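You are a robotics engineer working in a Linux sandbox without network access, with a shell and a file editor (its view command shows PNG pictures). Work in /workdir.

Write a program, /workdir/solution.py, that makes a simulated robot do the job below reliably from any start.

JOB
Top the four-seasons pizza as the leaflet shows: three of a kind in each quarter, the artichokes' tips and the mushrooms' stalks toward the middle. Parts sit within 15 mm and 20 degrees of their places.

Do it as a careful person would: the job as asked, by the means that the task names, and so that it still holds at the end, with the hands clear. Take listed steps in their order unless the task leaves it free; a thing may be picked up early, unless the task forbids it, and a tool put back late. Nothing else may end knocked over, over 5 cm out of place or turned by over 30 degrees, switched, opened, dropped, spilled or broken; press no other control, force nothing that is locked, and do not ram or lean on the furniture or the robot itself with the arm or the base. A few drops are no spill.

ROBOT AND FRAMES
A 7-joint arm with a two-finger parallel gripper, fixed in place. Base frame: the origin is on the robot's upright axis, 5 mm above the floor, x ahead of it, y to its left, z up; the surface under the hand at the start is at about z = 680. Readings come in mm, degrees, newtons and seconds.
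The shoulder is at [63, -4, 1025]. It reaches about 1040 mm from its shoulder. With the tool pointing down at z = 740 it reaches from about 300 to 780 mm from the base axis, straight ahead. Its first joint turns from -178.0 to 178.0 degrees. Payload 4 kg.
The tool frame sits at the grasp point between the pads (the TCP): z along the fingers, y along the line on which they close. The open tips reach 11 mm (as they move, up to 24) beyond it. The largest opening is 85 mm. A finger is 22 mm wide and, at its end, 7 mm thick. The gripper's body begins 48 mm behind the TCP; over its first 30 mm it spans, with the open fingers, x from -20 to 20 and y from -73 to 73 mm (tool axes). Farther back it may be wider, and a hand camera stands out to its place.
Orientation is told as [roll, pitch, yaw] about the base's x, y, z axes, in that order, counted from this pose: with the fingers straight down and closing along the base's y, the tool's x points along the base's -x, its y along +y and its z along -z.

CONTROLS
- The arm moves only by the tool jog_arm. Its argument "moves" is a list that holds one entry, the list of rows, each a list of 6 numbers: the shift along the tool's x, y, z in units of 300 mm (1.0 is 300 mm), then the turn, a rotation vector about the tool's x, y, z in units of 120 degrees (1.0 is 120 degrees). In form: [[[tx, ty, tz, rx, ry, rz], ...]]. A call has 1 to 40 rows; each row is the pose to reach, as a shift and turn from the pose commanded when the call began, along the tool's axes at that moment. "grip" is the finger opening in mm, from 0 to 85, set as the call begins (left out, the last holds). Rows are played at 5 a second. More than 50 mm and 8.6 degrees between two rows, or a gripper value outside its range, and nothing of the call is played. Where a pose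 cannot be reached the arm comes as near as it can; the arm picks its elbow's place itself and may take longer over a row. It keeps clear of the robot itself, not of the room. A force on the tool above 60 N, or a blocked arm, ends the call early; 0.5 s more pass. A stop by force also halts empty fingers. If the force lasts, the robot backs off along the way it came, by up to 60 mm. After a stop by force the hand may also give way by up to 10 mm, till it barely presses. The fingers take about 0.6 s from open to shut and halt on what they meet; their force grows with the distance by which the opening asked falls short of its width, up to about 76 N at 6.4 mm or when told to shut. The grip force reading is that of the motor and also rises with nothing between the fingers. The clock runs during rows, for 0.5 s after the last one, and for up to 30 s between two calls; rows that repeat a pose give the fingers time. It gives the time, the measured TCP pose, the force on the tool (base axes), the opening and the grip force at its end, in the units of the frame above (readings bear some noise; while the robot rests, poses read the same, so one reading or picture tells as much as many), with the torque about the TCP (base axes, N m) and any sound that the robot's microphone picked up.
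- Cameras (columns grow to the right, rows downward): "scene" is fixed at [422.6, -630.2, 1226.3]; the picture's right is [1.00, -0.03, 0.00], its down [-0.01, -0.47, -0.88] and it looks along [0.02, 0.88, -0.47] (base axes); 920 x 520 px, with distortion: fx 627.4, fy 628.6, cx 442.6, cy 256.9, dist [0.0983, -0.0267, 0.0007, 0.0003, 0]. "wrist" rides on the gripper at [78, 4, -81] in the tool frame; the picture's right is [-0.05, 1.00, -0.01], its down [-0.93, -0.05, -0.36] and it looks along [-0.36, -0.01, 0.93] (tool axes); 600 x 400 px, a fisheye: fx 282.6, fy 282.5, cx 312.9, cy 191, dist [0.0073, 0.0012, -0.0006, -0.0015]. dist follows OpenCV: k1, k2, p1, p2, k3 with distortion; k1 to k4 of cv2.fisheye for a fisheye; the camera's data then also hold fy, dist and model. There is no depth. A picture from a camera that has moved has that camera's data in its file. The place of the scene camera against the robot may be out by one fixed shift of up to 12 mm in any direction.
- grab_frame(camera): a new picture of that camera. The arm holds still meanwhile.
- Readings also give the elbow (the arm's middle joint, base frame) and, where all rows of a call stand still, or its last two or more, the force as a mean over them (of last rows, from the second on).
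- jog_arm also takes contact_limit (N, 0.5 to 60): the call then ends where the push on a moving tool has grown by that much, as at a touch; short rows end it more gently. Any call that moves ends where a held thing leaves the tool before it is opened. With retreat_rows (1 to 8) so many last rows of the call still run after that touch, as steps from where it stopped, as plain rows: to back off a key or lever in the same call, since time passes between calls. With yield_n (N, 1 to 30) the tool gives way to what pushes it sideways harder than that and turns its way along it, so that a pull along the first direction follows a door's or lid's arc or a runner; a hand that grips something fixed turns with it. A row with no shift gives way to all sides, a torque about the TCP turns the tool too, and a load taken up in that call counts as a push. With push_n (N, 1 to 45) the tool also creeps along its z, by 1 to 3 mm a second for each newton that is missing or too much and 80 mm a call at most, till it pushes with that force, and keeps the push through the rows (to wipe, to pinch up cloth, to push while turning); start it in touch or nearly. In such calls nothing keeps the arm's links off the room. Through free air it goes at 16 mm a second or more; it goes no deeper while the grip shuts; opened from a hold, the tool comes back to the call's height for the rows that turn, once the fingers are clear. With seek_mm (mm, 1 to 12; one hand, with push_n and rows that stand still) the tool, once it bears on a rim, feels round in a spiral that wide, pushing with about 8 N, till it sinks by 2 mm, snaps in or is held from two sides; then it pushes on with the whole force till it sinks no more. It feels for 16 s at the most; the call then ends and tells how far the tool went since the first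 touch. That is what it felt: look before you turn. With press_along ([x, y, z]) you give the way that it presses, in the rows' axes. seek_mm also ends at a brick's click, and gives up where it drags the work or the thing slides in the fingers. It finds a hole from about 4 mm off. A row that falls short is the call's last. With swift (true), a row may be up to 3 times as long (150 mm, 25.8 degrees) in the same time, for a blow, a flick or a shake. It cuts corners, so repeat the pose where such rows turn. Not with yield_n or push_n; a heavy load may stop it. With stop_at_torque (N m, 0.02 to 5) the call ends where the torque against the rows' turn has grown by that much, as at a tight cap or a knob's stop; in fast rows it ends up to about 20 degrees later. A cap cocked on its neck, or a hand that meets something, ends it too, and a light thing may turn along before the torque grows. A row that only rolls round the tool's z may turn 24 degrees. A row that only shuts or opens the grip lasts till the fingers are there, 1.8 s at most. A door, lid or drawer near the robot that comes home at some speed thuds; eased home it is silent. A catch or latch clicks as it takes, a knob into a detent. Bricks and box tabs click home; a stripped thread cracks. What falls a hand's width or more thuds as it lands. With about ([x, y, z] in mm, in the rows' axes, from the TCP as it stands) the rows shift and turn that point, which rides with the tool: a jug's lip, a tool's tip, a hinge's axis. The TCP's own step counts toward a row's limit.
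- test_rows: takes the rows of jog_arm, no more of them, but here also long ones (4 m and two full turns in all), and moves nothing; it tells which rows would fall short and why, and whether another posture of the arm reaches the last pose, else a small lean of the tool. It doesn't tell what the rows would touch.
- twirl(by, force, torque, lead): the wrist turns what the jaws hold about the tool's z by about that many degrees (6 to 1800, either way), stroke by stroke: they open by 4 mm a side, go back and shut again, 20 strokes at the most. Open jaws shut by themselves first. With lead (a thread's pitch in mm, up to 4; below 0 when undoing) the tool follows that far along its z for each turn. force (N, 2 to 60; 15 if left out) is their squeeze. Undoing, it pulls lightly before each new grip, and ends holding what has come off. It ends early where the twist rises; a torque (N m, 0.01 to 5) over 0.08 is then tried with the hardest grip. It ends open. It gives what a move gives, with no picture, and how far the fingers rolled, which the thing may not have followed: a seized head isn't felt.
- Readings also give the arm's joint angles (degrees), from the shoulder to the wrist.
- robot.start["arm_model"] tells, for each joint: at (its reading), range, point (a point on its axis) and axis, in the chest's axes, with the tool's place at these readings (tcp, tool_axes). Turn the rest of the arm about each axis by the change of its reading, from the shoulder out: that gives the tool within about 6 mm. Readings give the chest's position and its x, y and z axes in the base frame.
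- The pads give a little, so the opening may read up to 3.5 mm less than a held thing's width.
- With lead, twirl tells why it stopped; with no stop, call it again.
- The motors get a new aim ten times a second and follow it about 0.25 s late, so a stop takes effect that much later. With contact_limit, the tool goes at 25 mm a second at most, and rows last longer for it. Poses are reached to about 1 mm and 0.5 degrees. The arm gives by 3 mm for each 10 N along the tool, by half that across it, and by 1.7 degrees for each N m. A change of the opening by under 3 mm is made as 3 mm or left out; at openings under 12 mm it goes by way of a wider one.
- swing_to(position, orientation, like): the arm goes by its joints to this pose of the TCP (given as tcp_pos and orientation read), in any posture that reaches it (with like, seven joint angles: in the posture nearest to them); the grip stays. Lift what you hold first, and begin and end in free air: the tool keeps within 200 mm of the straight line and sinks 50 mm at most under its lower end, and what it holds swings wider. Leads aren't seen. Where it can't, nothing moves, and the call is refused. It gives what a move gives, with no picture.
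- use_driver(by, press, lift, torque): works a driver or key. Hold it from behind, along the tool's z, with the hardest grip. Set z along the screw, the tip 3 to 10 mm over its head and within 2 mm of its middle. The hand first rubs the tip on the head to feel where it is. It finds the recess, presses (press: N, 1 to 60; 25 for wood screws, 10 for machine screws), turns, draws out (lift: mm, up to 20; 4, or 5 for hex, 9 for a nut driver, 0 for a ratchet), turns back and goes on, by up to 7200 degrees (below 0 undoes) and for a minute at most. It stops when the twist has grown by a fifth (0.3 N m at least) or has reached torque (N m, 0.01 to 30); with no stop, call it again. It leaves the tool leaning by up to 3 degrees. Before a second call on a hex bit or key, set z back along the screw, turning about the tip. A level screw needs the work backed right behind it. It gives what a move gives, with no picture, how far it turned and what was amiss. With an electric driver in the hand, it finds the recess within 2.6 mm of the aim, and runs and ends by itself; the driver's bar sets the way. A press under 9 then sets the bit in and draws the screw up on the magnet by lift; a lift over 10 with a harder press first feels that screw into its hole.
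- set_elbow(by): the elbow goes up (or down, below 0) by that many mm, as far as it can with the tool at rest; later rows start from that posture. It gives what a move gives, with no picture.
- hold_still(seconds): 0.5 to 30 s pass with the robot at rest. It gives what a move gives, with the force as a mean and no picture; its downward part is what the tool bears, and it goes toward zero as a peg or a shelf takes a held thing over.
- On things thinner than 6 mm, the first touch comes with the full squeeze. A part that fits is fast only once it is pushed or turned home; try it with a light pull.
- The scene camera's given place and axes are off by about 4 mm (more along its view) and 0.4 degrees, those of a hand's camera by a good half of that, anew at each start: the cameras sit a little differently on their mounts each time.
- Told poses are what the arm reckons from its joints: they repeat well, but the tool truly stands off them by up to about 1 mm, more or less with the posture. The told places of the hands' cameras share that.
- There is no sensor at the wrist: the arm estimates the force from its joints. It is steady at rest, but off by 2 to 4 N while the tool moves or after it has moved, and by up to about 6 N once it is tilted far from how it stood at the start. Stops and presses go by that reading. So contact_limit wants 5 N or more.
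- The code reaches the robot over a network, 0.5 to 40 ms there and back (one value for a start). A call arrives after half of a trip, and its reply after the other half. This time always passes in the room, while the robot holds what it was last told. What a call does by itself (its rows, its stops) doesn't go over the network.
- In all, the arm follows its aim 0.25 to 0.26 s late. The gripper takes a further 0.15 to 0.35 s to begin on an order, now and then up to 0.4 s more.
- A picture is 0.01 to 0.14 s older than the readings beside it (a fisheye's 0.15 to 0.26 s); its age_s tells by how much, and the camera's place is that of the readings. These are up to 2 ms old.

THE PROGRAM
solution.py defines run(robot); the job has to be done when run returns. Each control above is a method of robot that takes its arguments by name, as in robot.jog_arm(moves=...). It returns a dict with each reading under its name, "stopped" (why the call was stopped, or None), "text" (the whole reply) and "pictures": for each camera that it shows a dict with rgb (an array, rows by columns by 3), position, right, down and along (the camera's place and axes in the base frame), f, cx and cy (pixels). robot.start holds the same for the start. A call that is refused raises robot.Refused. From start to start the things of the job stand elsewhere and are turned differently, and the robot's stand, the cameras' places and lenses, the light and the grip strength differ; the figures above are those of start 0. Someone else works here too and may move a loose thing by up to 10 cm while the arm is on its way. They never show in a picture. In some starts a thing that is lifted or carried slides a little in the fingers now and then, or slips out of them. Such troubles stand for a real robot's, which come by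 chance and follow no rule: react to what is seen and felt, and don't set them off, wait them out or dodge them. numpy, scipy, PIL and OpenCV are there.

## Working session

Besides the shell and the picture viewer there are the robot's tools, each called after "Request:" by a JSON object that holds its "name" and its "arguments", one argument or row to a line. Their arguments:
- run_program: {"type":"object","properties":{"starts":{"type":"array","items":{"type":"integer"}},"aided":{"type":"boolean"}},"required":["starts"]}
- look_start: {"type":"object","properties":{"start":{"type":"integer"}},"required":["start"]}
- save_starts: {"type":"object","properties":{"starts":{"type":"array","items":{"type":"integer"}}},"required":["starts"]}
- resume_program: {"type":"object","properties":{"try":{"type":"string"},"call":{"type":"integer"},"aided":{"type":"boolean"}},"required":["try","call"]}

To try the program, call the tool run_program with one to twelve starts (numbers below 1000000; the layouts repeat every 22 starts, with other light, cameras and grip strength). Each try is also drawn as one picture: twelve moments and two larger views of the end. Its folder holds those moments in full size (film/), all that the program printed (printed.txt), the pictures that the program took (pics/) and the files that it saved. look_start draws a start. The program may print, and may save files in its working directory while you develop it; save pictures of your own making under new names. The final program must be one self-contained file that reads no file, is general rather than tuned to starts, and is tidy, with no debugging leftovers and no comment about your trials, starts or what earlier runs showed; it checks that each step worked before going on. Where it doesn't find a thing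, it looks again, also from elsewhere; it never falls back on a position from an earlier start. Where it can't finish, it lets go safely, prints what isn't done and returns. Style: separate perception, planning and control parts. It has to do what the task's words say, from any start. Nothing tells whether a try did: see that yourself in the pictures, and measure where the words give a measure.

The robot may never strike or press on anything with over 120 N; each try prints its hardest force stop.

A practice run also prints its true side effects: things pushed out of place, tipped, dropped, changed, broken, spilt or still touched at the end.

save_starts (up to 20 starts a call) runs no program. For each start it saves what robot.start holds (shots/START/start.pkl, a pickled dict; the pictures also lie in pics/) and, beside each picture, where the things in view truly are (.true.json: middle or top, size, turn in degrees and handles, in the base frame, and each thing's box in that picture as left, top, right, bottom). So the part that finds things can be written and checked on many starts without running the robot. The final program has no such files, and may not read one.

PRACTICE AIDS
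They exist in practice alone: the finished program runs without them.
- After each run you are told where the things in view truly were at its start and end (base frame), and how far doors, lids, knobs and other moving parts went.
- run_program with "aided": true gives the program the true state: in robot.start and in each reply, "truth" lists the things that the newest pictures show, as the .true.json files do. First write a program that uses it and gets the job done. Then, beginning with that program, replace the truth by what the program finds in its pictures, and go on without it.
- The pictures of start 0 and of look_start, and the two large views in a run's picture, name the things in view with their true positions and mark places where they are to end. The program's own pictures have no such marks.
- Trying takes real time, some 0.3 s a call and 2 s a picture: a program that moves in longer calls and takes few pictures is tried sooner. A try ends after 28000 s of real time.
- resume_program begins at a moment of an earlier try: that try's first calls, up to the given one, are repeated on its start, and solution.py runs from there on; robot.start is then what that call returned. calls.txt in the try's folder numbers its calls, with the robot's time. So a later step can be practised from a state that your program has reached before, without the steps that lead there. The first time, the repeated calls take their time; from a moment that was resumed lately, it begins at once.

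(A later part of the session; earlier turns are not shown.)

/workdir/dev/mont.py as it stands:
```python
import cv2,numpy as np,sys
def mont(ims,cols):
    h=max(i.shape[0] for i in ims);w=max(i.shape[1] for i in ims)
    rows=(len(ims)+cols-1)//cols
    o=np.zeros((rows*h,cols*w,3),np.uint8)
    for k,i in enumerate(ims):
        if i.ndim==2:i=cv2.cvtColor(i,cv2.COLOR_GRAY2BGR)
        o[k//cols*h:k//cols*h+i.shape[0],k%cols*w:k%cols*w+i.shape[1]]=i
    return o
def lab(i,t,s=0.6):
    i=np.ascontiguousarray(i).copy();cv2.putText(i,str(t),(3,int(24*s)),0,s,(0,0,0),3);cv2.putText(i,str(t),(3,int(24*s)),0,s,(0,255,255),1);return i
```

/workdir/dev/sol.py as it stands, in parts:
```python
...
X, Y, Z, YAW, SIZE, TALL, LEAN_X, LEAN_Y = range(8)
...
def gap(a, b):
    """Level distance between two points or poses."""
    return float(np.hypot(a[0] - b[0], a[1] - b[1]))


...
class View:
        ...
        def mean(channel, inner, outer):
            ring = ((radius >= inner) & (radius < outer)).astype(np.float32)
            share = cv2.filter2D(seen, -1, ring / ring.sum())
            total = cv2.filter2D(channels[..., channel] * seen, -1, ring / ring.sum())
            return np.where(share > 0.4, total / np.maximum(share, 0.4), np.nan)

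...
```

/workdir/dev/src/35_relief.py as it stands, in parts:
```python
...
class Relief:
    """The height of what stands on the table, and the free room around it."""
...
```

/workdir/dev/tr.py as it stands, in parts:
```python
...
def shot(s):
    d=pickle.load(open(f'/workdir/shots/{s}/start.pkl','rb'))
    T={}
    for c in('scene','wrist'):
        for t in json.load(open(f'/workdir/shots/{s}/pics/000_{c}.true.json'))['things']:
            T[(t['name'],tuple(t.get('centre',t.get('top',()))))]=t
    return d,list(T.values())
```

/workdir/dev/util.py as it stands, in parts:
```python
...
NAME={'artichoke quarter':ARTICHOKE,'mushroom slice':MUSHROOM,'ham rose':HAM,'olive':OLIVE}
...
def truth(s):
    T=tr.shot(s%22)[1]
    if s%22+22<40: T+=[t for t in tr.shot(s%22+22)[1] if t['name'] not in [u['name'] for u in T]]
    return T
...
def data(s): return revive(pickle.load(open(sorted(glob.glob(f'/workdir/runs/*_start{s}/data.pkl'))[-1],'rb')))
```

```bash
cd /workdir && cat dev/src/35_relief.py dev/src/50_arm_model.py dev/src/70_arm.py
```

```text
class DepthMap:
    """Depths under the first of two pictures that were taken side by side."""
    FOCAL, HALF, DISPARITIES = 200.0, 320, 112

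    def __init__(self, first, second):
        self.origin = first.position
        self.base = np.linalg.norm(second.position - first.position)
        across = unit(second.position - first.position)
        along = unit(np.cross(across, UP))
        self.axes = np.array([across, along, np.cross(across, along)])
        self.rays = plane_grid(self.axes[2] * self.FOCAL, self.HALF, 1.0, across, along)
        (left, seen), (right, also_seen) = (view.sample(view.position + self.rays, view.rgb,
                                                        view.clear) for view in (first, second))
        matcher = cv2.StereoSGBM_create(0, self.DISPARITIES, 5, P1=300, P2=2400, disp12MaxDiff=1,
                                        preFilterCap=31, uniquenessRatio=12, speckleWindowSize=80,
                                        speckleRange=1, mode=cv2.STEREO_SGBM_MODE_HH)
        border = ((0, 0), (self.DISPARITIES, 0), (0, 0))
        shift = matcher.compute(np.pad(left, border), np.pad(right, border))
        shift = shift[:, self.DISPARITIES:] / 16.0
        rows, columns = np.indices(shift.shape)
        partner = np.clip(columns - shift, 0, 2 * self.HALF).astype(int)
        both = ndimage.binary_erosion(seen > 0.99, iterations=3)
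        both &= ndimage.binary_erosion(also_seen > 0.99, iterations=3)[rows, partner]
        self.shift = np.where(both & (shift > 2), shift, np.nan)

    def points(self):
        points = self.origin + self.rays[::2, ::2] * (self.base / self.shift[::2, ::2, None])
        return points[np.isfinite(points[..., 2])]

    def verdict(self, points):
        """Per point: 1 if a surface is seen there, -1 if something behind it, else 0."""
        local = (points - self.origin) @ self.axes.T
        scale = self.FOCAL / np.maximum(local[:, 2], 1)
        column, row = np.round(local[:, :2].T * scale + self.HALF).astype(int)
        inside = (np.minimum(column, row) >= 0) & (np.maximum(column, row) <= 2 * self.HALF)
        ratio = np.where(inside, self.shift[row * inside, column * inside], np.nan)
        ratio = ratio / (self.base * scale)
        return (np.abs(ratio - 1) < 0.04).astype(int) - (ratio < 0.93)


class Relief:
    """The height of what stands on the table, and the free room around it."""
    CELL, HALF, LOWEST, HIGHEST = 10.0, 850.0, 36.0, 340.0

    def __init__(self, pairs, middle, table):
        self.table = table
        self.corner = np.r_[middle[:2] - self.HALF, table]
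        maps = [DepthMap(*pair) for pair in pairs]
        points = np.vstack([depths.points() for depths in maps])
        points = points[(points[:, 2] > table + self.LOWEST) & (points[:, 2] < table + self.HIGHEST)
                        & (np.abs(points[:, :2] - middle[:2]).max(1) < self.HALF)]
        verdicts = np.array([depths.verdict(points) for depths in maps], np.int8)
        agreeing, denying = (verdicts > 0).sum(0), (verdicts < 0).sum(0)
        self.points = points[(agreeing >= 2) & (agreeing > denying)]
        self.heights = np.zeros((round(2 * self.HALF / self.CELL) + 1,) * 2)
        cells = tuple(np.round((self.points - self.corner)[:, :2].T / self.CELL).astype(int))
        np.maximum.at(self.heights, cells, self.points[:, 2] - table)
        counts = np.zeros_like(self.heights)
        np.add.at(counts, cells, 1)
        self.heights[ndimage.uniform_filter(counts, 3) < 1.5] = 0
        levels = np.arange(0, self.HIGHEST + 150, self.CELL)
        solid = (self.heights[..., None] > 0) & (levels < self.heights[..., None] + self.CELL / 2)
        solid[0, 0, 0] = True
        self.room = ndimage.distance_transform_edt(~solid, self.CELL).astype(np.float32)

    def room_at(self, points):
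        """The distance from points to the nearest tall thing."""
        cells = (np.reshape(points, (-1, 3)) - self.corner).T / self.CELL
        room = ndimage.map_coordinates(self.room, cells, order=1, mode="nearest")
        return room.reshape(np.shape(points)[:-1])


# ----------------------------------------------------------------------------------------
# Planning
# ----------------------------------------------------------------------------------------

ROW_MM = 42.0
ROW_DEGREES = 7.5
WRIST_TURN_LIMIT = 160.0


def hand_at(point, yaw, lean=(0.0, 0.0)):
    return Hand(np.asarray(point, float), turned(yaw, lean) @ POINTING_DOWN)


def turn_between(a, b):
    """The rotation vector, in the axes of hand `a`, that turns it into `b`."""
    return Rotation.from_matrix(a.axes.T @ b.axes).as_rotvec(degrees=True)


def eased_shares(length):
    """Shares of a way that is `length` full rows long, with a slow first and last row."""
    steps = np.r_[0.4, np.ones(max(0, int(np.ceil(length - 0.8)))), 0.4]
    return np.cumsum(steps) / steps.sum()


class Reach:
    """What the arm can reach with its elbow straight up."""

    def __init__(self, start):
        model = start["arm_model"]
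        points = np.array([*model["point"], model["tcp"]]) + start["chest position"]
        self.shoulder = np.r_[points[0, :2], points[1, 2]]
        self.upper, self.fore, self.hand = np.linalg.norm(np.diff(points[1::2], axis=0), axis=1)

    def outward(self, point):
        """The bearing of a point from the shoulder."""
        return bearing(point[:2] - self.shoulder[:2])

    def wrist(self, hand):
        return hand.point - self.hand * hand.axes[:, 2]

    def joints(self, hand):
        """The seven joint angles, and the direction of the forearm."""
        line = self.wrist(hand) - self.shoulder
        span, upper, fore = np.linalg.norm(line), self.upper, self.fore
        raised, bend = np.arccos(np.clip([(upper ** 2 + span ** 2 - fore ** 2) / (2 * upper * span),
                                          (span ** 2 - upper ** 2 - fore ** 2) / (2 * upper * fore)],
                                         -1, 1))
        tilt = np.arccos(line[2] / span) - raised
        out, left = heading(bearing(line)), heading(bearing(line) + 90)
        sine, cosine = np.sin(tilt + bend), np.cos(tilt + bend)
        forearm = np.array([out * cosine - UP * sine, left, out * sine + UP * cosine])
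        local = forearm @ hand.axes
        flex = np.copysign(np.arccos(np.clip(local[2, 2], -1, 1)), local[0, 2])
        roll = -np.arctan(local[1, 2] / (local[0, 2] + 1e-9)) if abs(local[1, 2]) > 0.05 else 0.0
        twist = np.arctan2(local[1, 0] - local[0, 1], local[0, 0] + local[1, 1])
        angles = np.degrees([tilt, 0, bend, roll, flex, np.pi - twist - roll])
        return np.r_[bearing(line), wrap(angles)], forearm[2]

    def strain(self, hand):
        """0 for a pose within easy reach, whatever the last joint's angle; else more."""
        _, _, _, bend, roll, flex, _ = self.joints(hand)[0]
        stretch = np.linalg.norm(self.wrist(hand) - self.shoulder) - (self.upper + self.fore - 14)
        return sum(max(0.0, over) for over in (stretch, bend - 141, abs(flex) - 111, abs(roll) - 70))

    def allows(self, hand):
        return self.strain(hand) == 0 and abs(self.joints(hand)[0][6]) < WRIST_TURN_LIMIT

    def eased(self, hand):
        """The same pose, leant toward or away from the shoulder as far as its reach needs."""
        if self.strain(hand) == 0:
            return hand
        axis = heading(self.outward(hand.point) + 90)[:2]
        tried = []
        for angle in itertools.chain.from_iterable((-a, a) for a in range(2, 56, 2)):
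            tried.append(Hand(hand.point, turned(0.0, axis * angle) @ hand.axes))
            if self.strain(tried[-1]) == 0:
                return tried[-1]
        return min(tried, key=self.strain)

    def line(self, start, goal):
        """Poses along a straight way, turning the way round that the last joint allows."""
        (yaw, lean), (end_yaw, end_lean) = (yaw_and_lean(hand.axes @ POINTING_DOWN)
                                            for hand in (start, goal))
        change = self.joints(goal)[0] - self.joints(start)[0]
        turn = change[0] + change[6] + wrap(end_yaw - yaw - change[0] - change[6])
        shift, leaning = goal.point - start.point, end_lean - lean
        length = max(np.linalg.norm(shift) / ROW_MM, np.hypot(turn, np.hypot(*leaning)) / ROW_DEGREES)
        if length < 0.01:
            return []
        return [self.eased(hand_at(start.point + s * shift, yaw + s * turn, lean + s * leaning))
                for s in eased_shares(length)[:-1]] + [goal]


# ----------------------------------------------------------------------------------------
# Control
# ----------------------------------------------------------------------------------------

ROWS_PER_CALL = 40
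TOUCH_FORCE = 5.5


class Interrupted(Exception):
    """A move ended early."""


class Arm:
    """The robot's controls, in poses of the base frame."""

    def __init__(self, robot):
        self.robot = robot
        self.reading = robot.start
        self.commanded = self.hand
        self.asked_opening = FULLY_OPEN
        self.mount_error = np.zeros(3)

    @property
    def hand(self):
        turn = Rotation.from_euler("xyz", self.reading["orientation"], degrees=True)
        return Hand(np.array(self.reading["tcp_pos"], float), turn.as_matrix() @ POINTING_DOWN)

    @property
    def opening(self):
        return float(self.reading["gripper_width"])

    @property
    def grip_force(self):
        return float(self.reading["grasp_force"])

    @property
    def joints(self):
        return np.array(self.reading["joint angles"], float)

    def look(self):
        picture = self.robot.grab_frame(camera="wrist")["pictures"]["wrist"]
        return View(picture, self.hand, self.opening, self.mount_error)

    def follow(self, path, opening=None, rest=2, **limits):
        """Go through the poses and rest for some rows. False if a call ended early."""
        poses = [self.commanded]
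        for goal in path:
            last = poses[-1]
            shift, turn = goal.point - last.point, turn_between(last, goal)
            count = int(max(np.linalg.norm(shift) / 47, np.linalg.norm(turn) / 8.2)) + 1
            poses += [Hand(last.point + s * shift,
                           last.axes @ Rotation.from_rotvec(s * turn, degrees=True).as_matrix())
                      for s in np.arange(1, count + 1) / count]
        poses = poses[1:] + poses[-1:] * rest
        if opening is not None:
            self.asked_opening = limits["grip"] = float(np.clip(opening, 0, FULLY_OPEN))
        now, later = poses[:ROWS_PER_CALL], poses[ROWS_PER_CALL:]
        origin = self.commanded
        rows = [np.r_[origin.axes.T @ (pose.point - origin.point) / 300,
                      turn_between(origin, pose) / 120].tolist() for pose in now]
        if not self._arrived(self.robot.jog_arm(moves=[rows], **limits), now[-1]):
            return False
        limits.pop("grip", None)
        return not later or self.follow(later, rest=0, **limits)

    def swing(self, goal, joints):
        """Go to a pose by the joints, into the given posture. False if that isn't done."""
        angles = Rotation.from_matrix(goal.axes @ POINTING_DOWN).as_euler("xyz", degrees=True)
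        try:
            reading = self.robot.swing_to(position=goal.point.tolist(), orientation=angles.tolist(),
                                          like=joints.tolist())
        except self.robot.Refused:
            return False
        return self._arrived(reading, goal)

    def _arrived(self, reading, goal):
        self.reading = reading
        astray = (np.linalg.norm(self.hand.point - goal.point) > 6
                  or np.linalg.norm(turn_between(self.hand, goal)) > 3)
        self.commanded = self.hand if reading["stopped"] or astray else goal
        return not reading["stopped"]
```

```bash
cd /workdir && cat dev/hook_collect.py dev/util.py dev/t_relief.py dev/tr.py
```

```text
def run(robot):
    import pickle
    arm=Arm(robot);reach=Reach(robot.start);log=open('log.txt','w',buffering=1);D={}
    def note(g): print(np.round(arm.hand.point-g.point,1),np.round(turn_between(arm.hand,g),1),arm.joints,np.round(reach.joints(g)[0]),arm.reading['stopped'],file=log)
    def go(g): arm.follow(reach.line(arm.commanded,g));note(g);return arm.look()
    v0=View(robot.start['pictures']['wrist'],arm.hand,arm.opening)
    mount=v0.hand.axes.T@(v0.position-v0.hand.point)
    def cam(c,yaw,pitch=0):
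        h=hand_at(c,yaw,heading(yaw+90)[:2]*pitch)
        for _ in range(3): h=reach.eased(Hand(c-h.axes@mount,h.axes))
        return h
    pz,sc=spot_pizza(v0);out=reach.outward(pz)
    side=1 if arm.joints[6]>0 else -1
    arm.follow([reach.eased(Hand(np.r_[arm.hand.point[:2],pz[Z]+360],arm.hand.axes))])
    yaw=out-90*side;al=heading(out+90)
    g=cam(pz[:3]+UP*450-al*55-heading(yaw)*40,yaw,12);print(arm.swing(g,reach.joints(g)[0]),file=log);note(g)
    a=go(g);b=go(cam(pz[:3]+UP*450+al*55-heading(yaw)*40,yaw,12))
    arm.mount_error=e=mount_error([v0,a,b])
    for v in(v0,a,b):v.position+=v.hand.axes@e
    pz,sc=measure_pizza([a,b]);D['first']=[v0,a,b];D['pz']=pz;D['e']=e;D['pass']=[]
    for off,sg in((-30,-1),(170,1)):
        L=[]
        for t in np.arange(-495,496,55)*sg:
            c=pz[:3]+UP*450+al*t+heading(out)*off
            r=gap(c,reach.shoulder);c[:2]-=unit(c[:2]-reach.shoulder[:2])*max(0,r-660)
            L.append(go(cam(c,yaw+(reach.outward(c)-out)*.5,12)))
        D['pass'].append(L)
    go(cam(pz[:3]+UP*450,yaw,12))
    D['close']=[go(cam(pz[:3]+UP*250+al*t-heading(yaw)*25,yaw,12)) for t in(-45,45)]
    def plain(x):
        if isinstance(x,View):return {**{k:x.__dict__[k] for k in('rgb','opening','position','axes','focal','centre','lens')},'hand':(x.hand.point,x.hand.axes)}
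        if isinstance(x,list):return [plain(y) for y in x]
        return x
    pickle.dump({k:plain(v) for k,v in D.items()},open('data.pkl','wb'))
    print(np.round(pz,2),round(sc,2),np.round(e,1))
import sys,os,glob,json,pickle,time
sys.path.insert(0,'/workdir/dev')
os.system('cat /workdir/dev/src/*.py > /workdir/dev/sol.tmp%d; mv /workdir/dev/sol.tmp%d /workdir/dev/sol.py'%(os.getpid(),os.getpid()))
from sol import *
import sol,tr
from mont import mont,lab
np.set_printoptions(precision=2,suppress=True,linewidth=170)
NAME={'artichoke quarter':ARTICHOKE,'mushroom slice':MUSHROOM,'ham rose':HAM,'olive':OLIVE}
def hand_of(d): return Hand(np.array(d['tcp_pos']),Rotation.from_euler('xyz',d['orientation'],degrees=True).as_matrix()@POINTING_DOWN)
def startview(s):
    d,T=tr.shot(s);return View(d['pictures']['wrist'],hand_of(d),d['gripper_width'])
def truth(s):
    T=tr.shot(s%22)[1]
    if s%22+22<40: T+=[t for t in tr.shot(s%22+22)[1] if t['name'] not in [u['name'] for u in T]]
    return T
def bgr(v): return v.rgb[...,::-1].copy()
def draw(v,shape,pose,im,k=1,o=(0,0),col=(255,0,0)):
    P=shape.edges[:,:3]
    if shape.radii:P=P*shape.radii+[0,0,shape.radii[2]]
    for p in v.project(to_world(pose,P[shape.edges[:,6]==0])): cv2.circle(im,tuple(int(x) for x in np.round((p-o+.5)*k-.5)),1 if k>2 else 0,col,-1)
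    return im
def crop(v,shape,pose,h=50,k=3):
    c=np.round(v.project(pose[:3]+[0,0,8])).astype(int);o=c-h
    im=cv2.resize(cv2.warpAffine(bgr(v),np.array([[1.,0,-o[0]],[0,1,-o[1]]]),(2*h,2*h)),None,fx=k,fy=k,interpolation=2)
    return draw(v,shape,pose,im,k,o)
def revive(x):
    if isinstance(x,dict) and 'rgb' in x:
        v=View.__new__(View);v.__dict__.update(x);v.hand=Hand(*x['hand']);return v
    if isinstance(x,dict):return {k:revive(y) for k,y in x.items()}
    if isinstance(x,list):return [revive(y) for y in x]
    return x
def data(s): return revive(pickle.load(open(sorted(glob.glob(f'/workdir/runs/*_start{s}/data.pkl'))[-1],'rb')))
from util import *
def mosaic(V,pz,z,half=750,res=2.5):
    g=plane_grid((*pz[:2],z),half,res,heading(bearing(pz)-90),-heading(bearing(pz)))[int(200/res):int(1050/res)];acc=0;W=1e-30
    for v in V:
        i,m=v.sample(g,v.rgb,v.clear);w=(m>.99)*v.steepness(g)**60;acc=acc+i*w[...,None];W=W+w
    return (acc/W[...,None]).astype(np.uint8)[...,::-1].copy(),g
if __name__=='__main__':
  o=[]
  for s in map(int,sys.argv[1:]):
    d=data(s);pz=d['pz'];t=time.time()
    r=Relief([p for L in d['pass'] for p in zip(L,L[1:])],pz,pz[Z]-12);print(s,time.time()-t,len(r.points),r.heights.max())
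    im,g=mosaic(sum(d['pass'],[]),pz,pz[Z]-5)
    c=np.clip(np.round((g-r.corner)/10).astype(int),0,170);h=r.heights[c[...,0],c[...,1]]
    col=cv2.applyColorMap(np.clip(h/340*255,0,255).astype(np.uint8),cv2.COLORMAP_JET);im[h>0]=(.3*im+.7*col)[h>0]
    o.append(lab(im,s))
  cv2.imwrite('/workdir/view/a.jpg',mont(o,3),[1,90])
import json,pickle,numpy as np
KINDS=('artichoke quarter','mushroom slice','ham rose','olive')
def shot(s):
    d=pickle.load(open(f'/workdir/shots/{s}/start.pkl','rb'))
    T={}
    for c in('scene','wrist'):
        for t in json.load(open(f'/workdir/shots/{s}/pics/000_{c}.true.json'))['things']:
            T[(t['name'],tuple(t.get('centre',t.get('top',()))))]=t
    return d,list(T.values())
```

```bash
cd /workdir && python -c "
import sys;sys.path.insert(0,'dev')
from util import *
T=truth(4)
for t in T: print(str(t)[:260])
"; cat dev/mont.py; ls runs/008_start4 runs/006_start0 runs/005_start1 | head -60
```

```text
{'name': 'artichoke quarter', 'centre': [91.0, 443.0, 718.0], 'size': [43.0, 27.0, 13.0], 'yaw': -157.0, 'tilt': 0, 'foot_top_z': [711.0, 724.0], 'box': [522, -97, 563, -52]}
{'name': 'artichoke quarter', 'centre': [772.0, 222.0, 718.0], 'size': [43.0, 27.0, 13.0], 'yaw': -41.0, 'tilt': 0, 'foot_top_z': [711.0, 724.0], 'box': [346, 265, 366, 282]}
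{'name': 'artichoke quarter', 'centre': [809.0, 352.0, 718.0], 'size': [43.0, 27.0, 13.0], 'yaw': 64.0, 'tilt': 0, 'foot_top_z': [711.0, 724.0]}
{'name': 'mushroom slice', 'centre': [743.0, 187.0, 717.0], 'size': [34.0, 38.0, 13.0], 'yaw': -113.0, 'tilt': 1, 'foot_top_z': [711.0, 724.0], 'box': [330, 254, 349, 273]}
{'name': 'mushroom slice', 'centre': [520.0, 301.0, 721.0], 'size': [34.0, 38.0, 13.0], 'yaw': -95.0, 'tilt': 1, 'foot_top_z': [715.0, 728.0], 'box': [417, 146, 441, 171]}
{'name': 'mushroom slice', 'centre': [679.0, 373.0, 717.0], 'size': [34.0, 38.0, 13.0], 'yaw': 147.0, 'tilt': 1, 'foot_top_z': [711.0, 724.0], 'box': [430, 231, 448, 248]}
{'name': 'ham rose', 'centre': [266.0, 703.0, 720.0], 'size': [33.0, 33.0, 17.0], 'yaw': -21.0, 'tilt': 0, 'foot_top_z': [711.0, 728.0], 'box': [607, 54, 629, 81]}
{'name': 'ham rose', 'centre': [-130.0, 636.0, 720.0], 'size': [33.0, 33.0, 17.0], 'yaw': 47.0, 'tilt': 0, 'foot_top_z': [711.0, 728.0]}
{'name': 'ham rose', 'centre': [147.0, 820.0, 720.0], 'size': [33.0, 33.0, 17.0], 'yaw': 121.0, 'tilt': 0, 'foot_top_z': [711.0, 728.0]}
{'name': 'olive', 'centre': [517.0, 52.0, 725.0], 'size': [26.0, 19.0, 20.0], 'yaw': -178.0, 'tilt': 0, 'foot_top_z': [715.0, 735.0], 'box': [260, 136, 274, 154]}
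{'name': 'olive', 'centre': [-69.0, 576.0, 721.0], 'size': [26.0, 19.0, 20.0], 'yaw': -170.0, 'tilt': 0, 'foot_top_z': [711.0, 731.0]}
{'name': 'olive', 'centre': [7.0, 480.0, 721.0], 'size': [26.0, 19.0, 20.0], 'yaw': 79.0, 'tilt': 0, 'foot_top_z': [711.0, 731.0]}
{'name': 'olive dish', 'centre': [562.0, 118.0, 718.0], 'size': [98.0, 232.0, 13.0], 'yaw': -37.0, 'tilt': 0, 'foot_top_z': [711.0, 725.0], 'box': [232, 106, 381, 233]}
{'name': 'mushroom dish', 'centre': [502.0, 263.0, 718.0], 'size': [98.0, 232.0, 13.0], 'yaw': -58.0, 'tilt': 0, 'foot_top_z': [711.0, 725.0], 'box': [351, 61, 453, 214]}
{'name': 'artichoke dish', 'centre': [144.0, 594.0, 718.0], 'size': [98.0, 232.0, 13.0], 'yaw': -40.0, 'tilt': 180, 'foot_top_z': [711.0, 725.0], 'box': [337, 43, 489, 212]}
{'name': 'pizza base', 'centre': [325.0, 433.0, 725.0], 'size': [273.0, 273.0, 19.0], 'yaw': -56.0, 'tilt': 0, 'foot_top_z': [715.0, 734.0], 'box': [200, 158, 383, 311]}
{'name': 'pizza tin', 'centre': [325.0, 433.0, 719.0], 'size': [296.0, 296.0, 16.0], 'yaw': -56.0, 'tilt': 0, 'foot_top_z': [711.0, 727.0], 'box': [194, 153, 391, 313]}
{'name': 'ham dish', 'centre': [19.0, 709.0, 718.0], 'size': [98.0, 232.0, 13.0], 'yaw': -47.0, 'tilt': 180, 'foot_top_z': [711.0, 725.0], 'box': [430, -41, 562, 150]}
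import cv2,numpy as np,sys
def mont(ims,cols):
    h=max(i.shape[0] for i in ims);w=max(i.shape[1] for i in ims)
    rows=(len(ims)+cols-1)//cols
    o=np.zeros((rows*h,cols*w,3),np.uint8)
    for k,i in enumerate(ims):
        if i.ndim==2:i=cv2.cvtColor(i,cv2.COLOR_GRAY2BGR)
        o[k//cols*h:k//cols*h+i.shape[0],k%cols*w:k%cols*w+i.shape[1]]=i
    return o
def lab(i,t,s=0.6):
    i=np.ascontiguousarray(i).copy();cv2.putText(i,str(t),(3,int(24*s)),0,s,(0,0,0),3);cv2.putText(i,str(t),(3,int(24*s)),0,s,(0,255,255),1);return i
runs/005_start1:
calls.txt
film
film.png
pics
printed.txt
solution.py

runs/006_start0:
calls.txt
film
film.png
log.txt
pics
printed.txt
solution.py

runs/008_start4:
calls.txt
data.pkl
film
film.png
log.txt
pics
printed.txt
solution.py
```

View /workdir/view/a.jpg

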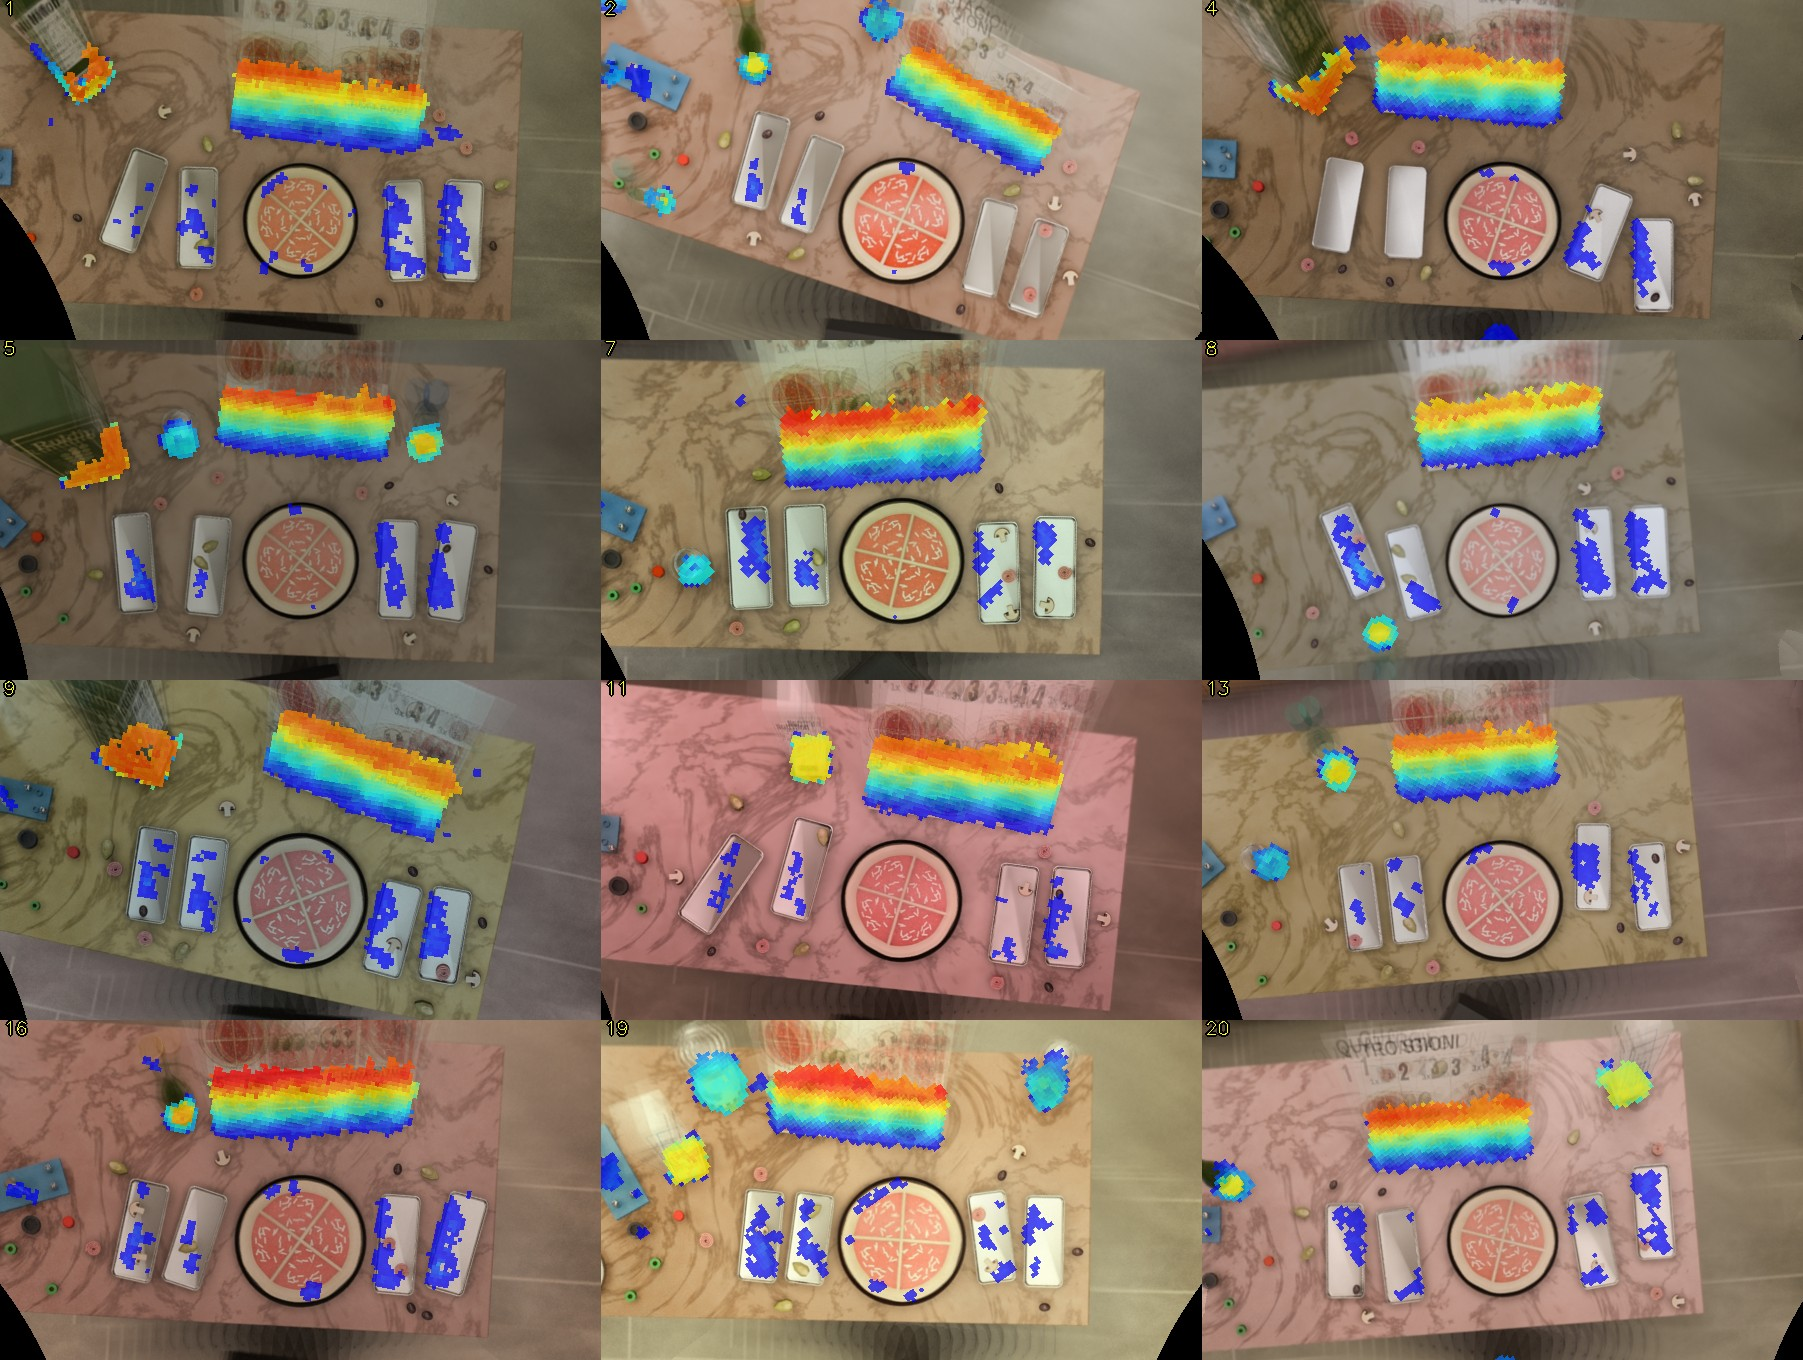

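```bash
cd /workdir && python -c "
import sys;sys.path.insert(0,'dev')
from util import *
import collections
H=collections.defaultdict(list)
for s in range(40):
  T=tr.shot(s)[1]
  P=[t for t in T if t['name'] in NAME]
  for t in T:
    if t['name'] not in NAME and 'size' in t:
      c=t.get('centre',t.get('top'))
      H[t['name']].append((t['size'][-1],min(gap(c,p['centre']) for p in P)-min(t['size'][:2])/2))
for k,v in H.items():
  v=np.array(v);print(k,len(v),v[:,0].min(),v[:,0].max(),round(v[:,1].min()))
for s in (1,23,5,27):
  print(s,sorted((t['name'][:4],*map(int,t['centre'])) for t in tr.shot(s)[1] if 'centre' in t))
"
```

```text
pizza base 33 16.0 20.0 54
pizza tin 30 13.0 17.0 41
artichoke dish 22 12.0 16.0 -41
mushroom dish 17 13.0 16.0 -39
pizza leaflet 6 251.0 271.0 89
sealed water bottle 2 207.0 208.0 120
ham dish 16 12.0 16.0 -37
olive dish 11 13.0 16.0 -30
portion ring 2 8.0 8.0 133
colour button 1 14.0 14.0 114
drink can 1 124.0 124.0 140
1 [('arti', 370, 297, 800), ('arti', 613, -432, 796), ('arti', 622, 314, 796), ('ham ', 248, 294, 797), ('ham ', 692, -330, 797), ('ham ', 764, -253, 797), ('mush', 297, 570, 795), ('mush', 471, -206, 797), ('mush', 530, -177, 800), ('mush', 686, 430, 795), ('oliv', 283, -163, 799), ('oliv', 397, 612, 799), ('oliv', 458, -428, 799), ('pizz', 461, 58, 797), ('pizz', 461, 58, 802), ('pizz', 768, 30, 925)]
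23 [('arti', 370, 297, 800), ('arti', 613, -431, 796), ('arti', 622, 314, 796), ('ham ', 248, 294, 797), ('ham ', 693, -330, 797), ('ham ', 765, -253, 797), ('mush', 296, 570, 795), ('mush', 471, -206, 797), ('mush', 530, -177, 800), ('mush', 686, 430, 795), ('oliv', 283, -163, 799), ('oliv', 396, 612, 799), ('oliv', 459, -428, 799), ('pizz', 461, 59, 797), ('pizz', 461, 59, 802), ('pizz', 768, 30, 925)]
5 [('arti', 489, 142, 732), ('arti', 496, 157, 735), ('arti', 519, 425, 731), ('arti', 536, 128, 735), ('ham ', 597, -268, 733), ('ham ', 662, 230, 733), ('ham ', 700, 79, 733), ('mush', 217, -319, 731), ('mush', 327, 211, 731), ('mush', 393, -321, 732), ('mush', 537, -487, 731), ('oliv', 349, -543, 734), ('oliv', 419, -451, 739), ('oliv', 602, -338, 734), ('pizz', 459, -86, 732), ('pizz', 459, -86, 738)]
27 [('arti', 489, 142, 732), ('arti', 496, 157, 735), ('arti', 519, 425, 731), ('arti', 536, 128, 735), ('ham ', 529, 322, 732), ('ham ', 597, -268, 733), ('ham ', 662, 230, 733), ('ham ', 700, 79, 733), ('mush', 217, -319, 731), ('mush', 327, 211, 731), ('mush', 537, -487, 731), ('oliv', 349, -543, 734), ('oliv', 419, -451, 739), ('oliv', 602, -338, 734), ('pizz', 459, -86, 732), ('pizz', 459, -86, 738)]
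```

```bash
cd /workdir && python - <<'E'
import re
p='dev/src/35_relief.py';s=open(p).read()
s=s.replace('''        self.shift = np.where(both & (shift > 2), shift, np.nan)

    def points(self):
        points = self.origin + self.rays[::2, ::2] * (self.base / self.shift[::2, ::2, None])
        return points[np.isfinite(points[..., 2])]
''','''        self.shift = np.where(both & (shift > 2), shift, np.nan)
        slopes = [cv2.Sobel(cv2.GaussianBlur(image.mean(2), (0, 0), 0.8), -1, 1, 0)
                  for image in (left, right)]
        own = slopes[0]
        other = ndimage.map_coordinates(slopes[1], [rows, columns - shift], order=1)
        shared, total = (cv2.blur(each, (7, 7)) for each in (2 * own * other, own ** 2 + other ** 2))
        self.textured = shared / (total + 30) > 0.6

    def points(self):
        """Surface points, taken only where both pictures show the same texture."""
        points = self.origin + self.rays[::2, ::2] * (self.base / self.shift[::2, ::2, None])
        return points[np.isfinite(points[..., 2]) & self.textured[::2, ::2]]
''')
open(p,'w').write(s)
E
cd dev && python t_relief.py 1 2 4 5 7 8 9 11 13 16 19 20
```

```text
1 11.287837505340576 133451 276.20171323767534
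2 11.114646911621094 130088 264.3946656738176
4 10.834315299987793 154353 275.46632357562396
5 11.05656099319458 144549 289.76045718629905
7 11.099732398986816 146483 299.7363579738271
8 11.198349475860596 113837 259.4991317566695
9 11.06685996055603 144494 271.3535355858187
11 11.29343032836914 186282 272.548334341883
13 11.611004829406738 115266 268.34465689948127
16 11.490694046020508 161247 307.65692641539636
19 11.114314317703247 173444 306.55402519348206
20 11.141311168670654 165029 279.79285437095746
```

View /workdir/view/a.jpg

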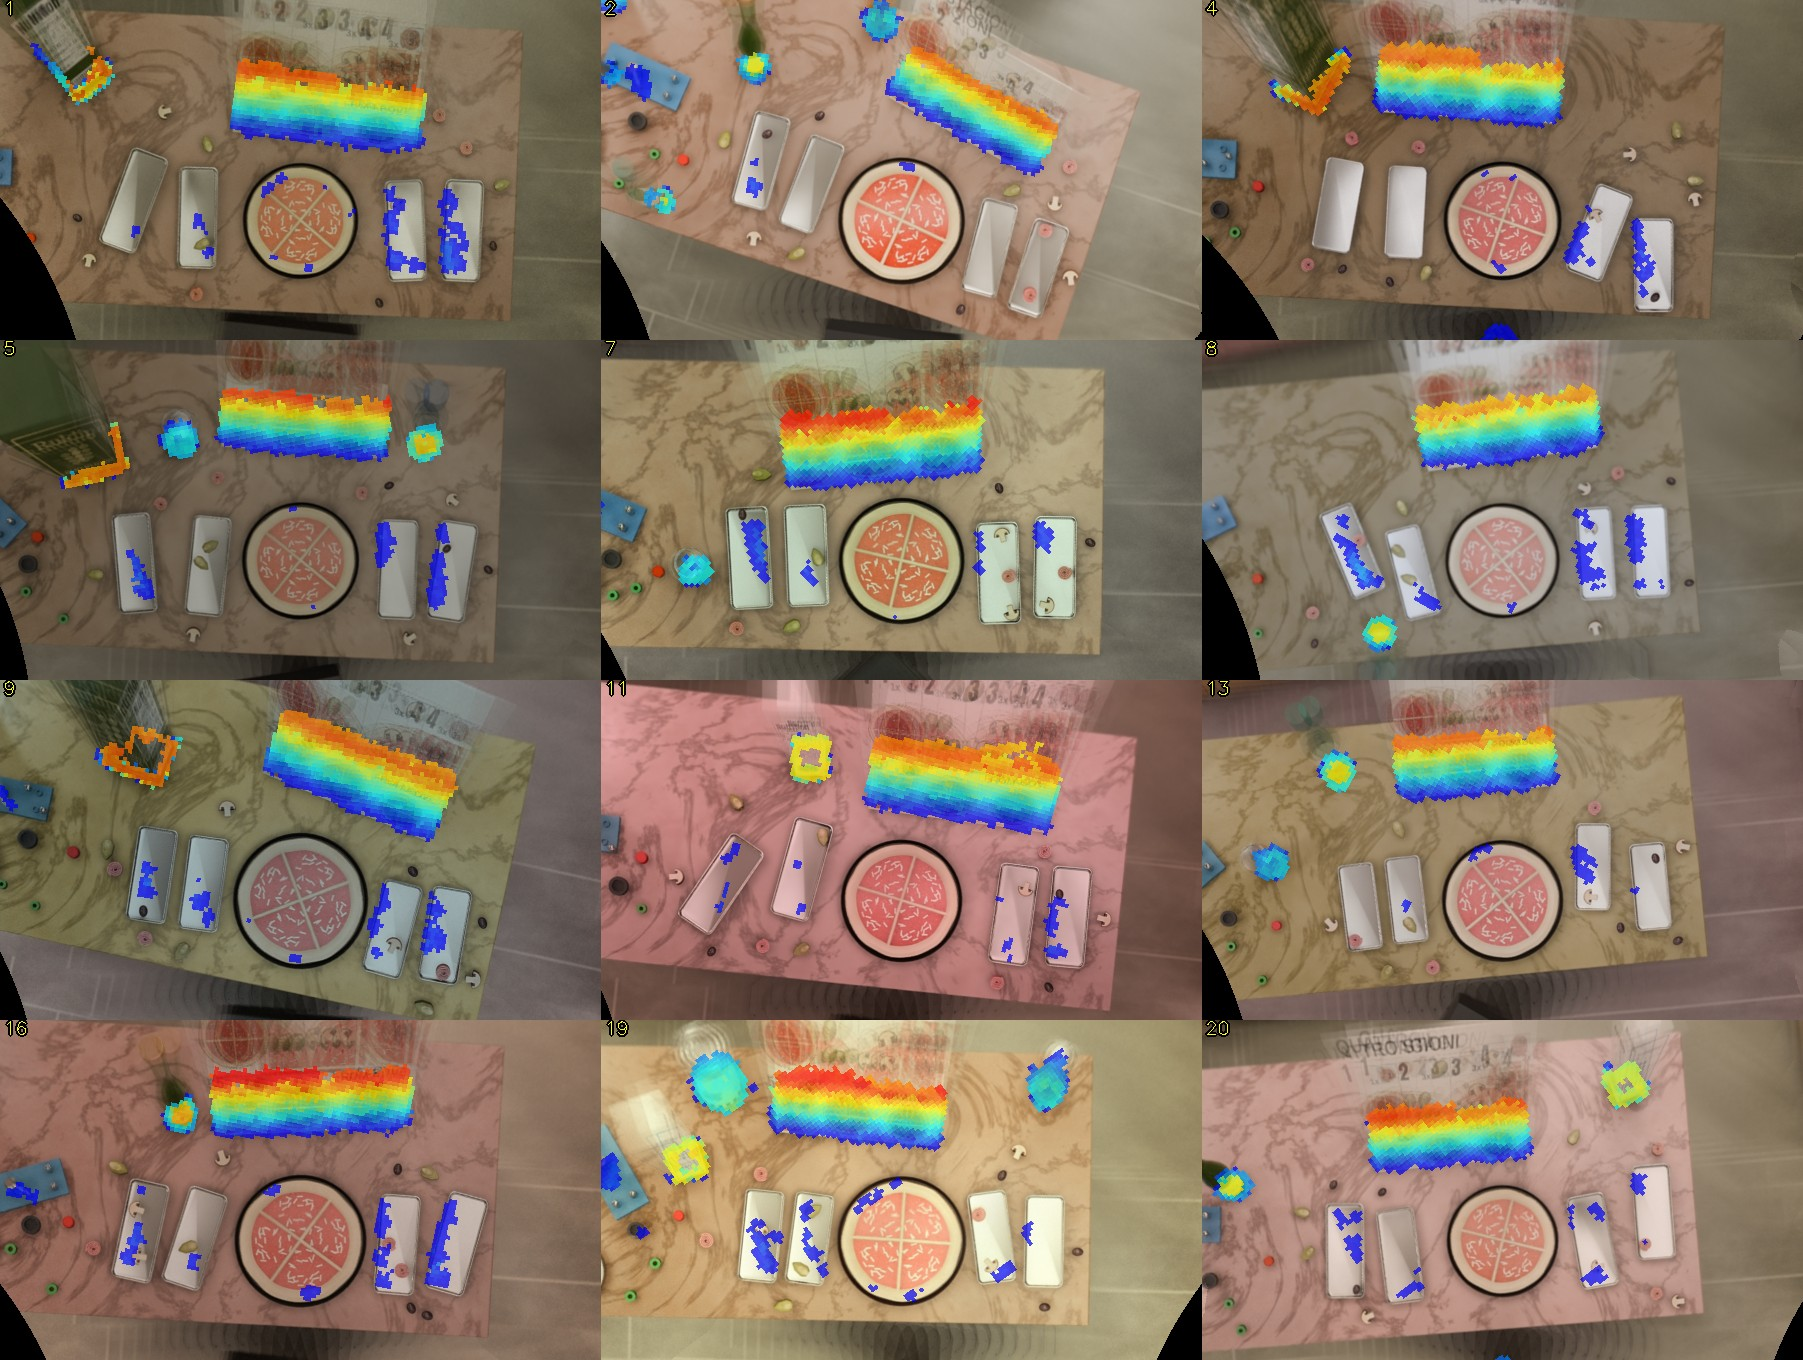

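```bash
cd /workdir && python - <<'E'
p='dev/src/35_relief.py';s=open(p).read()
a=s.index('        slopes = [cv2.Sobel');b=s.index('    def verdict')
s=s[:a]+'''
    def points(self):
        points = self.origin + self.rays[::2, ::2] * (self.base / self.shift[::2, ::2, None])
        return points[np.isfinite(points[..., 2])]

'''+s[b:]
open(p,'w').write(s)
E
cd dev && cat > t_rel2.py <<'E'
from util import *
for s in map(int,sys.argv[1:]):
    d=data(s);pz=d['pz']
    r=Relief([p for L in d['pass'] for p in zip(L,L[1:])],pz,pz[Z]-12)
    pickle.dump(r,open(f'/workdir/dev/cache/relief{s}.pkl','wb'))
    L,n=ndimage.label(r.heights>0,np.ones((3,3)))
    print(s,sorted([(int(r.heights[L==k].max()),int((L==k).sum())) for k in range(1,n+1) if r.heights[L==k].max()>55],reverse=True))
E
mkdir -p cache; (python t_rel2.py 1 2 4 5 7 8 & python t_rel2.py 9 11 13 16 19 20; wait)
```

```text
1 [(278, 852), (272, 126), (261, 300), (72, 123), (60, 111), (56, 32)]
2 [(264, 634), (255, 236), (214, 53), (205, 38), (198, 103), (135, 86), (124, 61), (103, 63), (74, 23)]
4 [(275, 171), (274, 800), (209, 776), (60, 69)]
5 [(289, 674), (267, 124), (233, 538), (228, 69), (134, 76), (70, 50), (55, 89)]
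7 [(299, 942), (205, 131), (186, 71), (144, 43), (132, 56), (72, 80), (68, 33), (57, 43)]
8 [(261, 760), (214, 59), (140, 743), (95, 86)]
9 [(282, 218), (271, 874), (222, 166), (164, 93), (101, 30), (76, 8), (72, 42), (60, 83), (56, 53), (55, 81)]
11 [(274, 929), (218, 119), (191, 148), (137, 65), (57, 58), (55, 27)]
13 [(268, 653), (218, 80), (204, 428), (126, 65)]
16 [(307, 861), (245, 63), (227, 164), (160, 90), (82, 127), (62, 43), (58, 10), (55, 25)]
19 [(306, 925), (231, 114), (216, 148), (190, 287), (140, 126), (140, 87), (65, 26), (64, 97), (58, 3), (55, 43)]
20 [(280, 640), (217, 894), (211, 77), (209, 115), (133, 148), (121, 58), (55, 91)]
```

```bash
cd /workdir && python - <<'E'
p='dev/src/35_relief.py';s=open(p).read()
s=s.replace('''        self.heights[ndimage.uniform_filter(counts, 3) < 1.5] = 0
''','''        self.heights[ndimage.uniform_filter(counts, 3) < 1.5] = 0
        # Reflections in steel pass for low things, so only what rises higher is kept.
        things, count = ndimage.label(self.heights > 0, np.ones((3, 3)))
        tall_cells = np.bincount(things[self.heights > self.TALL], minlength=count + 1)
        self.heights[tall_cells[things] < 6] = 0
        self.heights[ndimage.distance_transform_edt(self.heights <= self.TALL, self.CELL) > 55] = 0
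''').replace("CELL, HALF, LOWEST, HIGHEST = 10.0, 850.0, 36.0, 340.0","CELL, HALF, LOWEST, TALL, HIGHEST = 10.0, 850.0, 36.0, 92.0, 340.0")
open(p,'w').write(s)
E
cd dev; (python t_rel2.py 1 2 4 5 7 8 & python t_rel2.py 9 11 13 16 19 20; wait); cd ..; for r in 004_start0 005_start0 005_start1 006_start0; do echo $r; ls runs/$r/pics | tr '\n' ' ' | cut -c1-600; echo; done; cat runs/005_start1/pics/$(ls runs/005_start1/pics | grep json | sed -n 8p) | head -c 900; cat dev/cam.py
```

```text
9 [(282, 218), (271, 873), (222, 166), (164, 93), (101, 25)]
11 [(274, 929), (218, 119), (191, 148), (137, 65)]
13 [(268, 653), (218, 80), (204, 392), (126, 65)]
16 [(307, 859), (245, 63), (227, 164), (160, 90)]
19 [(306, 925), (231, 114), (216, 148), (190, 285), (140, 126), (140, 58)]
20 [(280, 640), (217, 826), (211, 77), (209, 115), (133, 133), (121, 56)]
1 [(278, 850), (272, 122), (261, 300)]
2 [(264, 634), (255, 236), (214, 53), (205, 38), (198, 103), (135, 86), (124, 61), (103, 49)]
4 [(275, 171), (274, 800), (209, 550)]
5 [(289, 674), (267, 124), (233, 496), (228, 69), (134, 76)]
7 [(299, 942), (205, 131), (186, 71), (144, 43), (132, 56)]
8 [(261, 760), (214, 59), (140, 356)]
004_start0
000_scene.json 000_scene.png 000_wrist.json 000_wrist.png 002_wrist.json 002_wrist.png 004_wrist.json 004_wrist.png 007_wrist.json 007_wrist.png 009_wrist.json 009_wrist.png 011_wrist.json 011_wrist.png 013_wrist.json 013_wrist.png 016_wrist.json 016_wrist.png 023_wrist.json 023_wrist.png 025_wrist.json 025_wrist.png 031_wrist.json 031_wrist.png 033_wrist.json 033_wrist.png 036_wrist.json 036_wrist.png 041_wrist.json 041_wrist.png 042_scene.json 042_scene.png 

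005_start0
000_scene.json 000_scene.png 000_wrist.json 000_wrist.png 004_wrist.json 004_wrist.png 008_wrist.json 008_wrist.png 011_wrist.json 011_wrist.png 015_wrist.json 015_wrist.png 018_wrist.json 018_wrist.png 021_wrist.json 021_wrist.png 025_wrist.json 025_wrist.png 031_wrist.json 031_wrist.png 038_wrist.json 038_wrist.png 041_wrist.json 041_wrist.png 050_wrist.json 050_wrist.png 053_wrist.json 053_wrist.png 062_wrist.json 062_wrist.png 065_wrist.json 065_wrist.png 074_wrist.json 074_wrist.png 077_wrist.json 077_wrist.png 

005_start1
000_scene.json 000_scene.png 000_wrist.json 000_wrist.png 004_wrist.json 004_wrist.png 008_wrist.json 008_wrist.png 011_wrist.json 011_wrist.png 015_wrist.json 015_wrist.png 018_wrist.json 018_wrist.png 021_wrist.json 021_wrist.png 025_wrist.json 025_wrist.png 031_wrist.json 031_wrist.png 038_wrist.json 038_wrist.png 042_wrist.json 042_wrist.png 051_wrist.json 051_wrist.png 054_wrist.json 054_wrist.png 063_wrist.json 063_wrist.png 067_wrist.json 067_wrist.png 076_wrist.json 076_wrist.png 079_wrist.json 079_wrist.png 

006_start0
000_scene.json 000_scene.png 000_wrist.json 000_wrist.png 005_wrist.json 005_wrist.png 010_wrist.json 010_wrist.png 018_wrist.json 018_wrist.png 022_wrist.json 022_wrist.png 031_wrist.json 031_wrist.png 036_wrist.json 036_wrist.png 041_wrist.json 041_wrist.png 049_wrist.json 049_wrist.png 053_wrist.json 053_wrist.png 063_wrist.json 063_wrist.png 067_wrist.json 067_wrist.png 072_wrist.json 072_wrist.png 081_wrist.json 081_wrist.png 084_wrist.json 084_wrist.png 094_wrist.json 094_wrist.png 099_wrist.json 099_wrist.png 104_wrist.json 104_wrist.png 112_wrist.json 112_wrist.png 116_wrist.json 116_w

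{"position": [624.0, -104.3, 937.0], "right": [-0.5983, 0.0029, -0.8012], "down": [-0.4007, 0.8649, 0.3023], "along": [0.6938, 0.5019, -0.5163], "f": 302.1, "cx": 297.5, "cy": 195.1, "fy": 301.9, "dist": [-0.0125, 0.0178, 0.0042, -0.0021], "model": "fisheye", "age_s": 0.189}import numpy as np,cv2,json
class Cam:
    def __init__(s,d):
        s.p=np.array(d['position'],float);A=np.array([d['right'],d['down'],d['along']],float)
        u,_,v=np.linalg.svd(A);s.A=u@v
        s.f=np.array([d['f'],d.get('fy',d['f'])]);s.c=np.array([d['cx'],d['cy']]);s.k=np.array(d['dist'],float);s.fish=d['model']=='fisheye';s.rgb=d.get('rgb')
        s.K=np.array([[s.f[0],0,s.c[0]],[0,s.f[1],s.c[1]],[0,0,1]])
    def proj(s,P):
        q=(np.asarray(P,float)-s.p)@s.A.T;k=s.k
        if s.fish:
            r=np.hypot(q[...,0],q[...,1])+1e-9;t=np.arctan2(r,q[...,2]);t2=t*t
            d=t*(1+t2*(k[0]+t2*(k[1]+t2*(k[2]+t2*k[3]))))
            return q[...,:2]*(d/r)[...,None]*s.f+s.c
        x=q[...,0]/q[...,2];y=q[...,1]/q[...,2];r2=np.minimum(x*x+y*y,2);g=1+r2*(k[0]+r2*(k[1]+r2*k[4]))
        return np.stack([x*g+2*k[2]*x*y+k[3]*(r2+2*x*x),y*g+k[2]*(r2+2*y*y)+2*k[3]*x*y],-1)*s.f+s.c
    def ray(s,uv):
        uv=np.asarray(uv,float).reshape(-1,1,2)
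        n=(cv2.fisheye.undistortPoints(uv,s.K,s.k) if s.fish else cv2.undistortPoints(uv,s.K,s.k))[:,0]
        d=np.c_[n,np.ones(len(n))]@s.A
        return d/np.linalg.norm(d,axis=1)[:,None]
    def plane(s,o,ex,ey,w,h,res):
        u,v=np.meshgrid((np.arange(w)-(w-1)/2)*res,(np.arange(h)-(h-1)/2)*res)
        uv=s.proj(np.array(o)+u[...,None]*np.array(ex)+v[...,None]*np.array(ey)).astype(np.float32)
        return cv2.remap(s.rgb,uv[...,0],uv[...,1],cv2.INTER_CUBIC)
def load(f):
    d=json.load(open(f[:-4]+'.json'));d['rgb']=cv2.imread(f);return Cam(d)
def tri(cs,uvs):
    A=np.zeros((3,3));b=np.zeros(3)
    for c,uv in zip(cs,uvs):
        d=c.ray(uv)[0];M=np.eye(3)-np.outer(d,d);A+=M;b+=M@c.p
    return np.linalg.solve(A,b)
```

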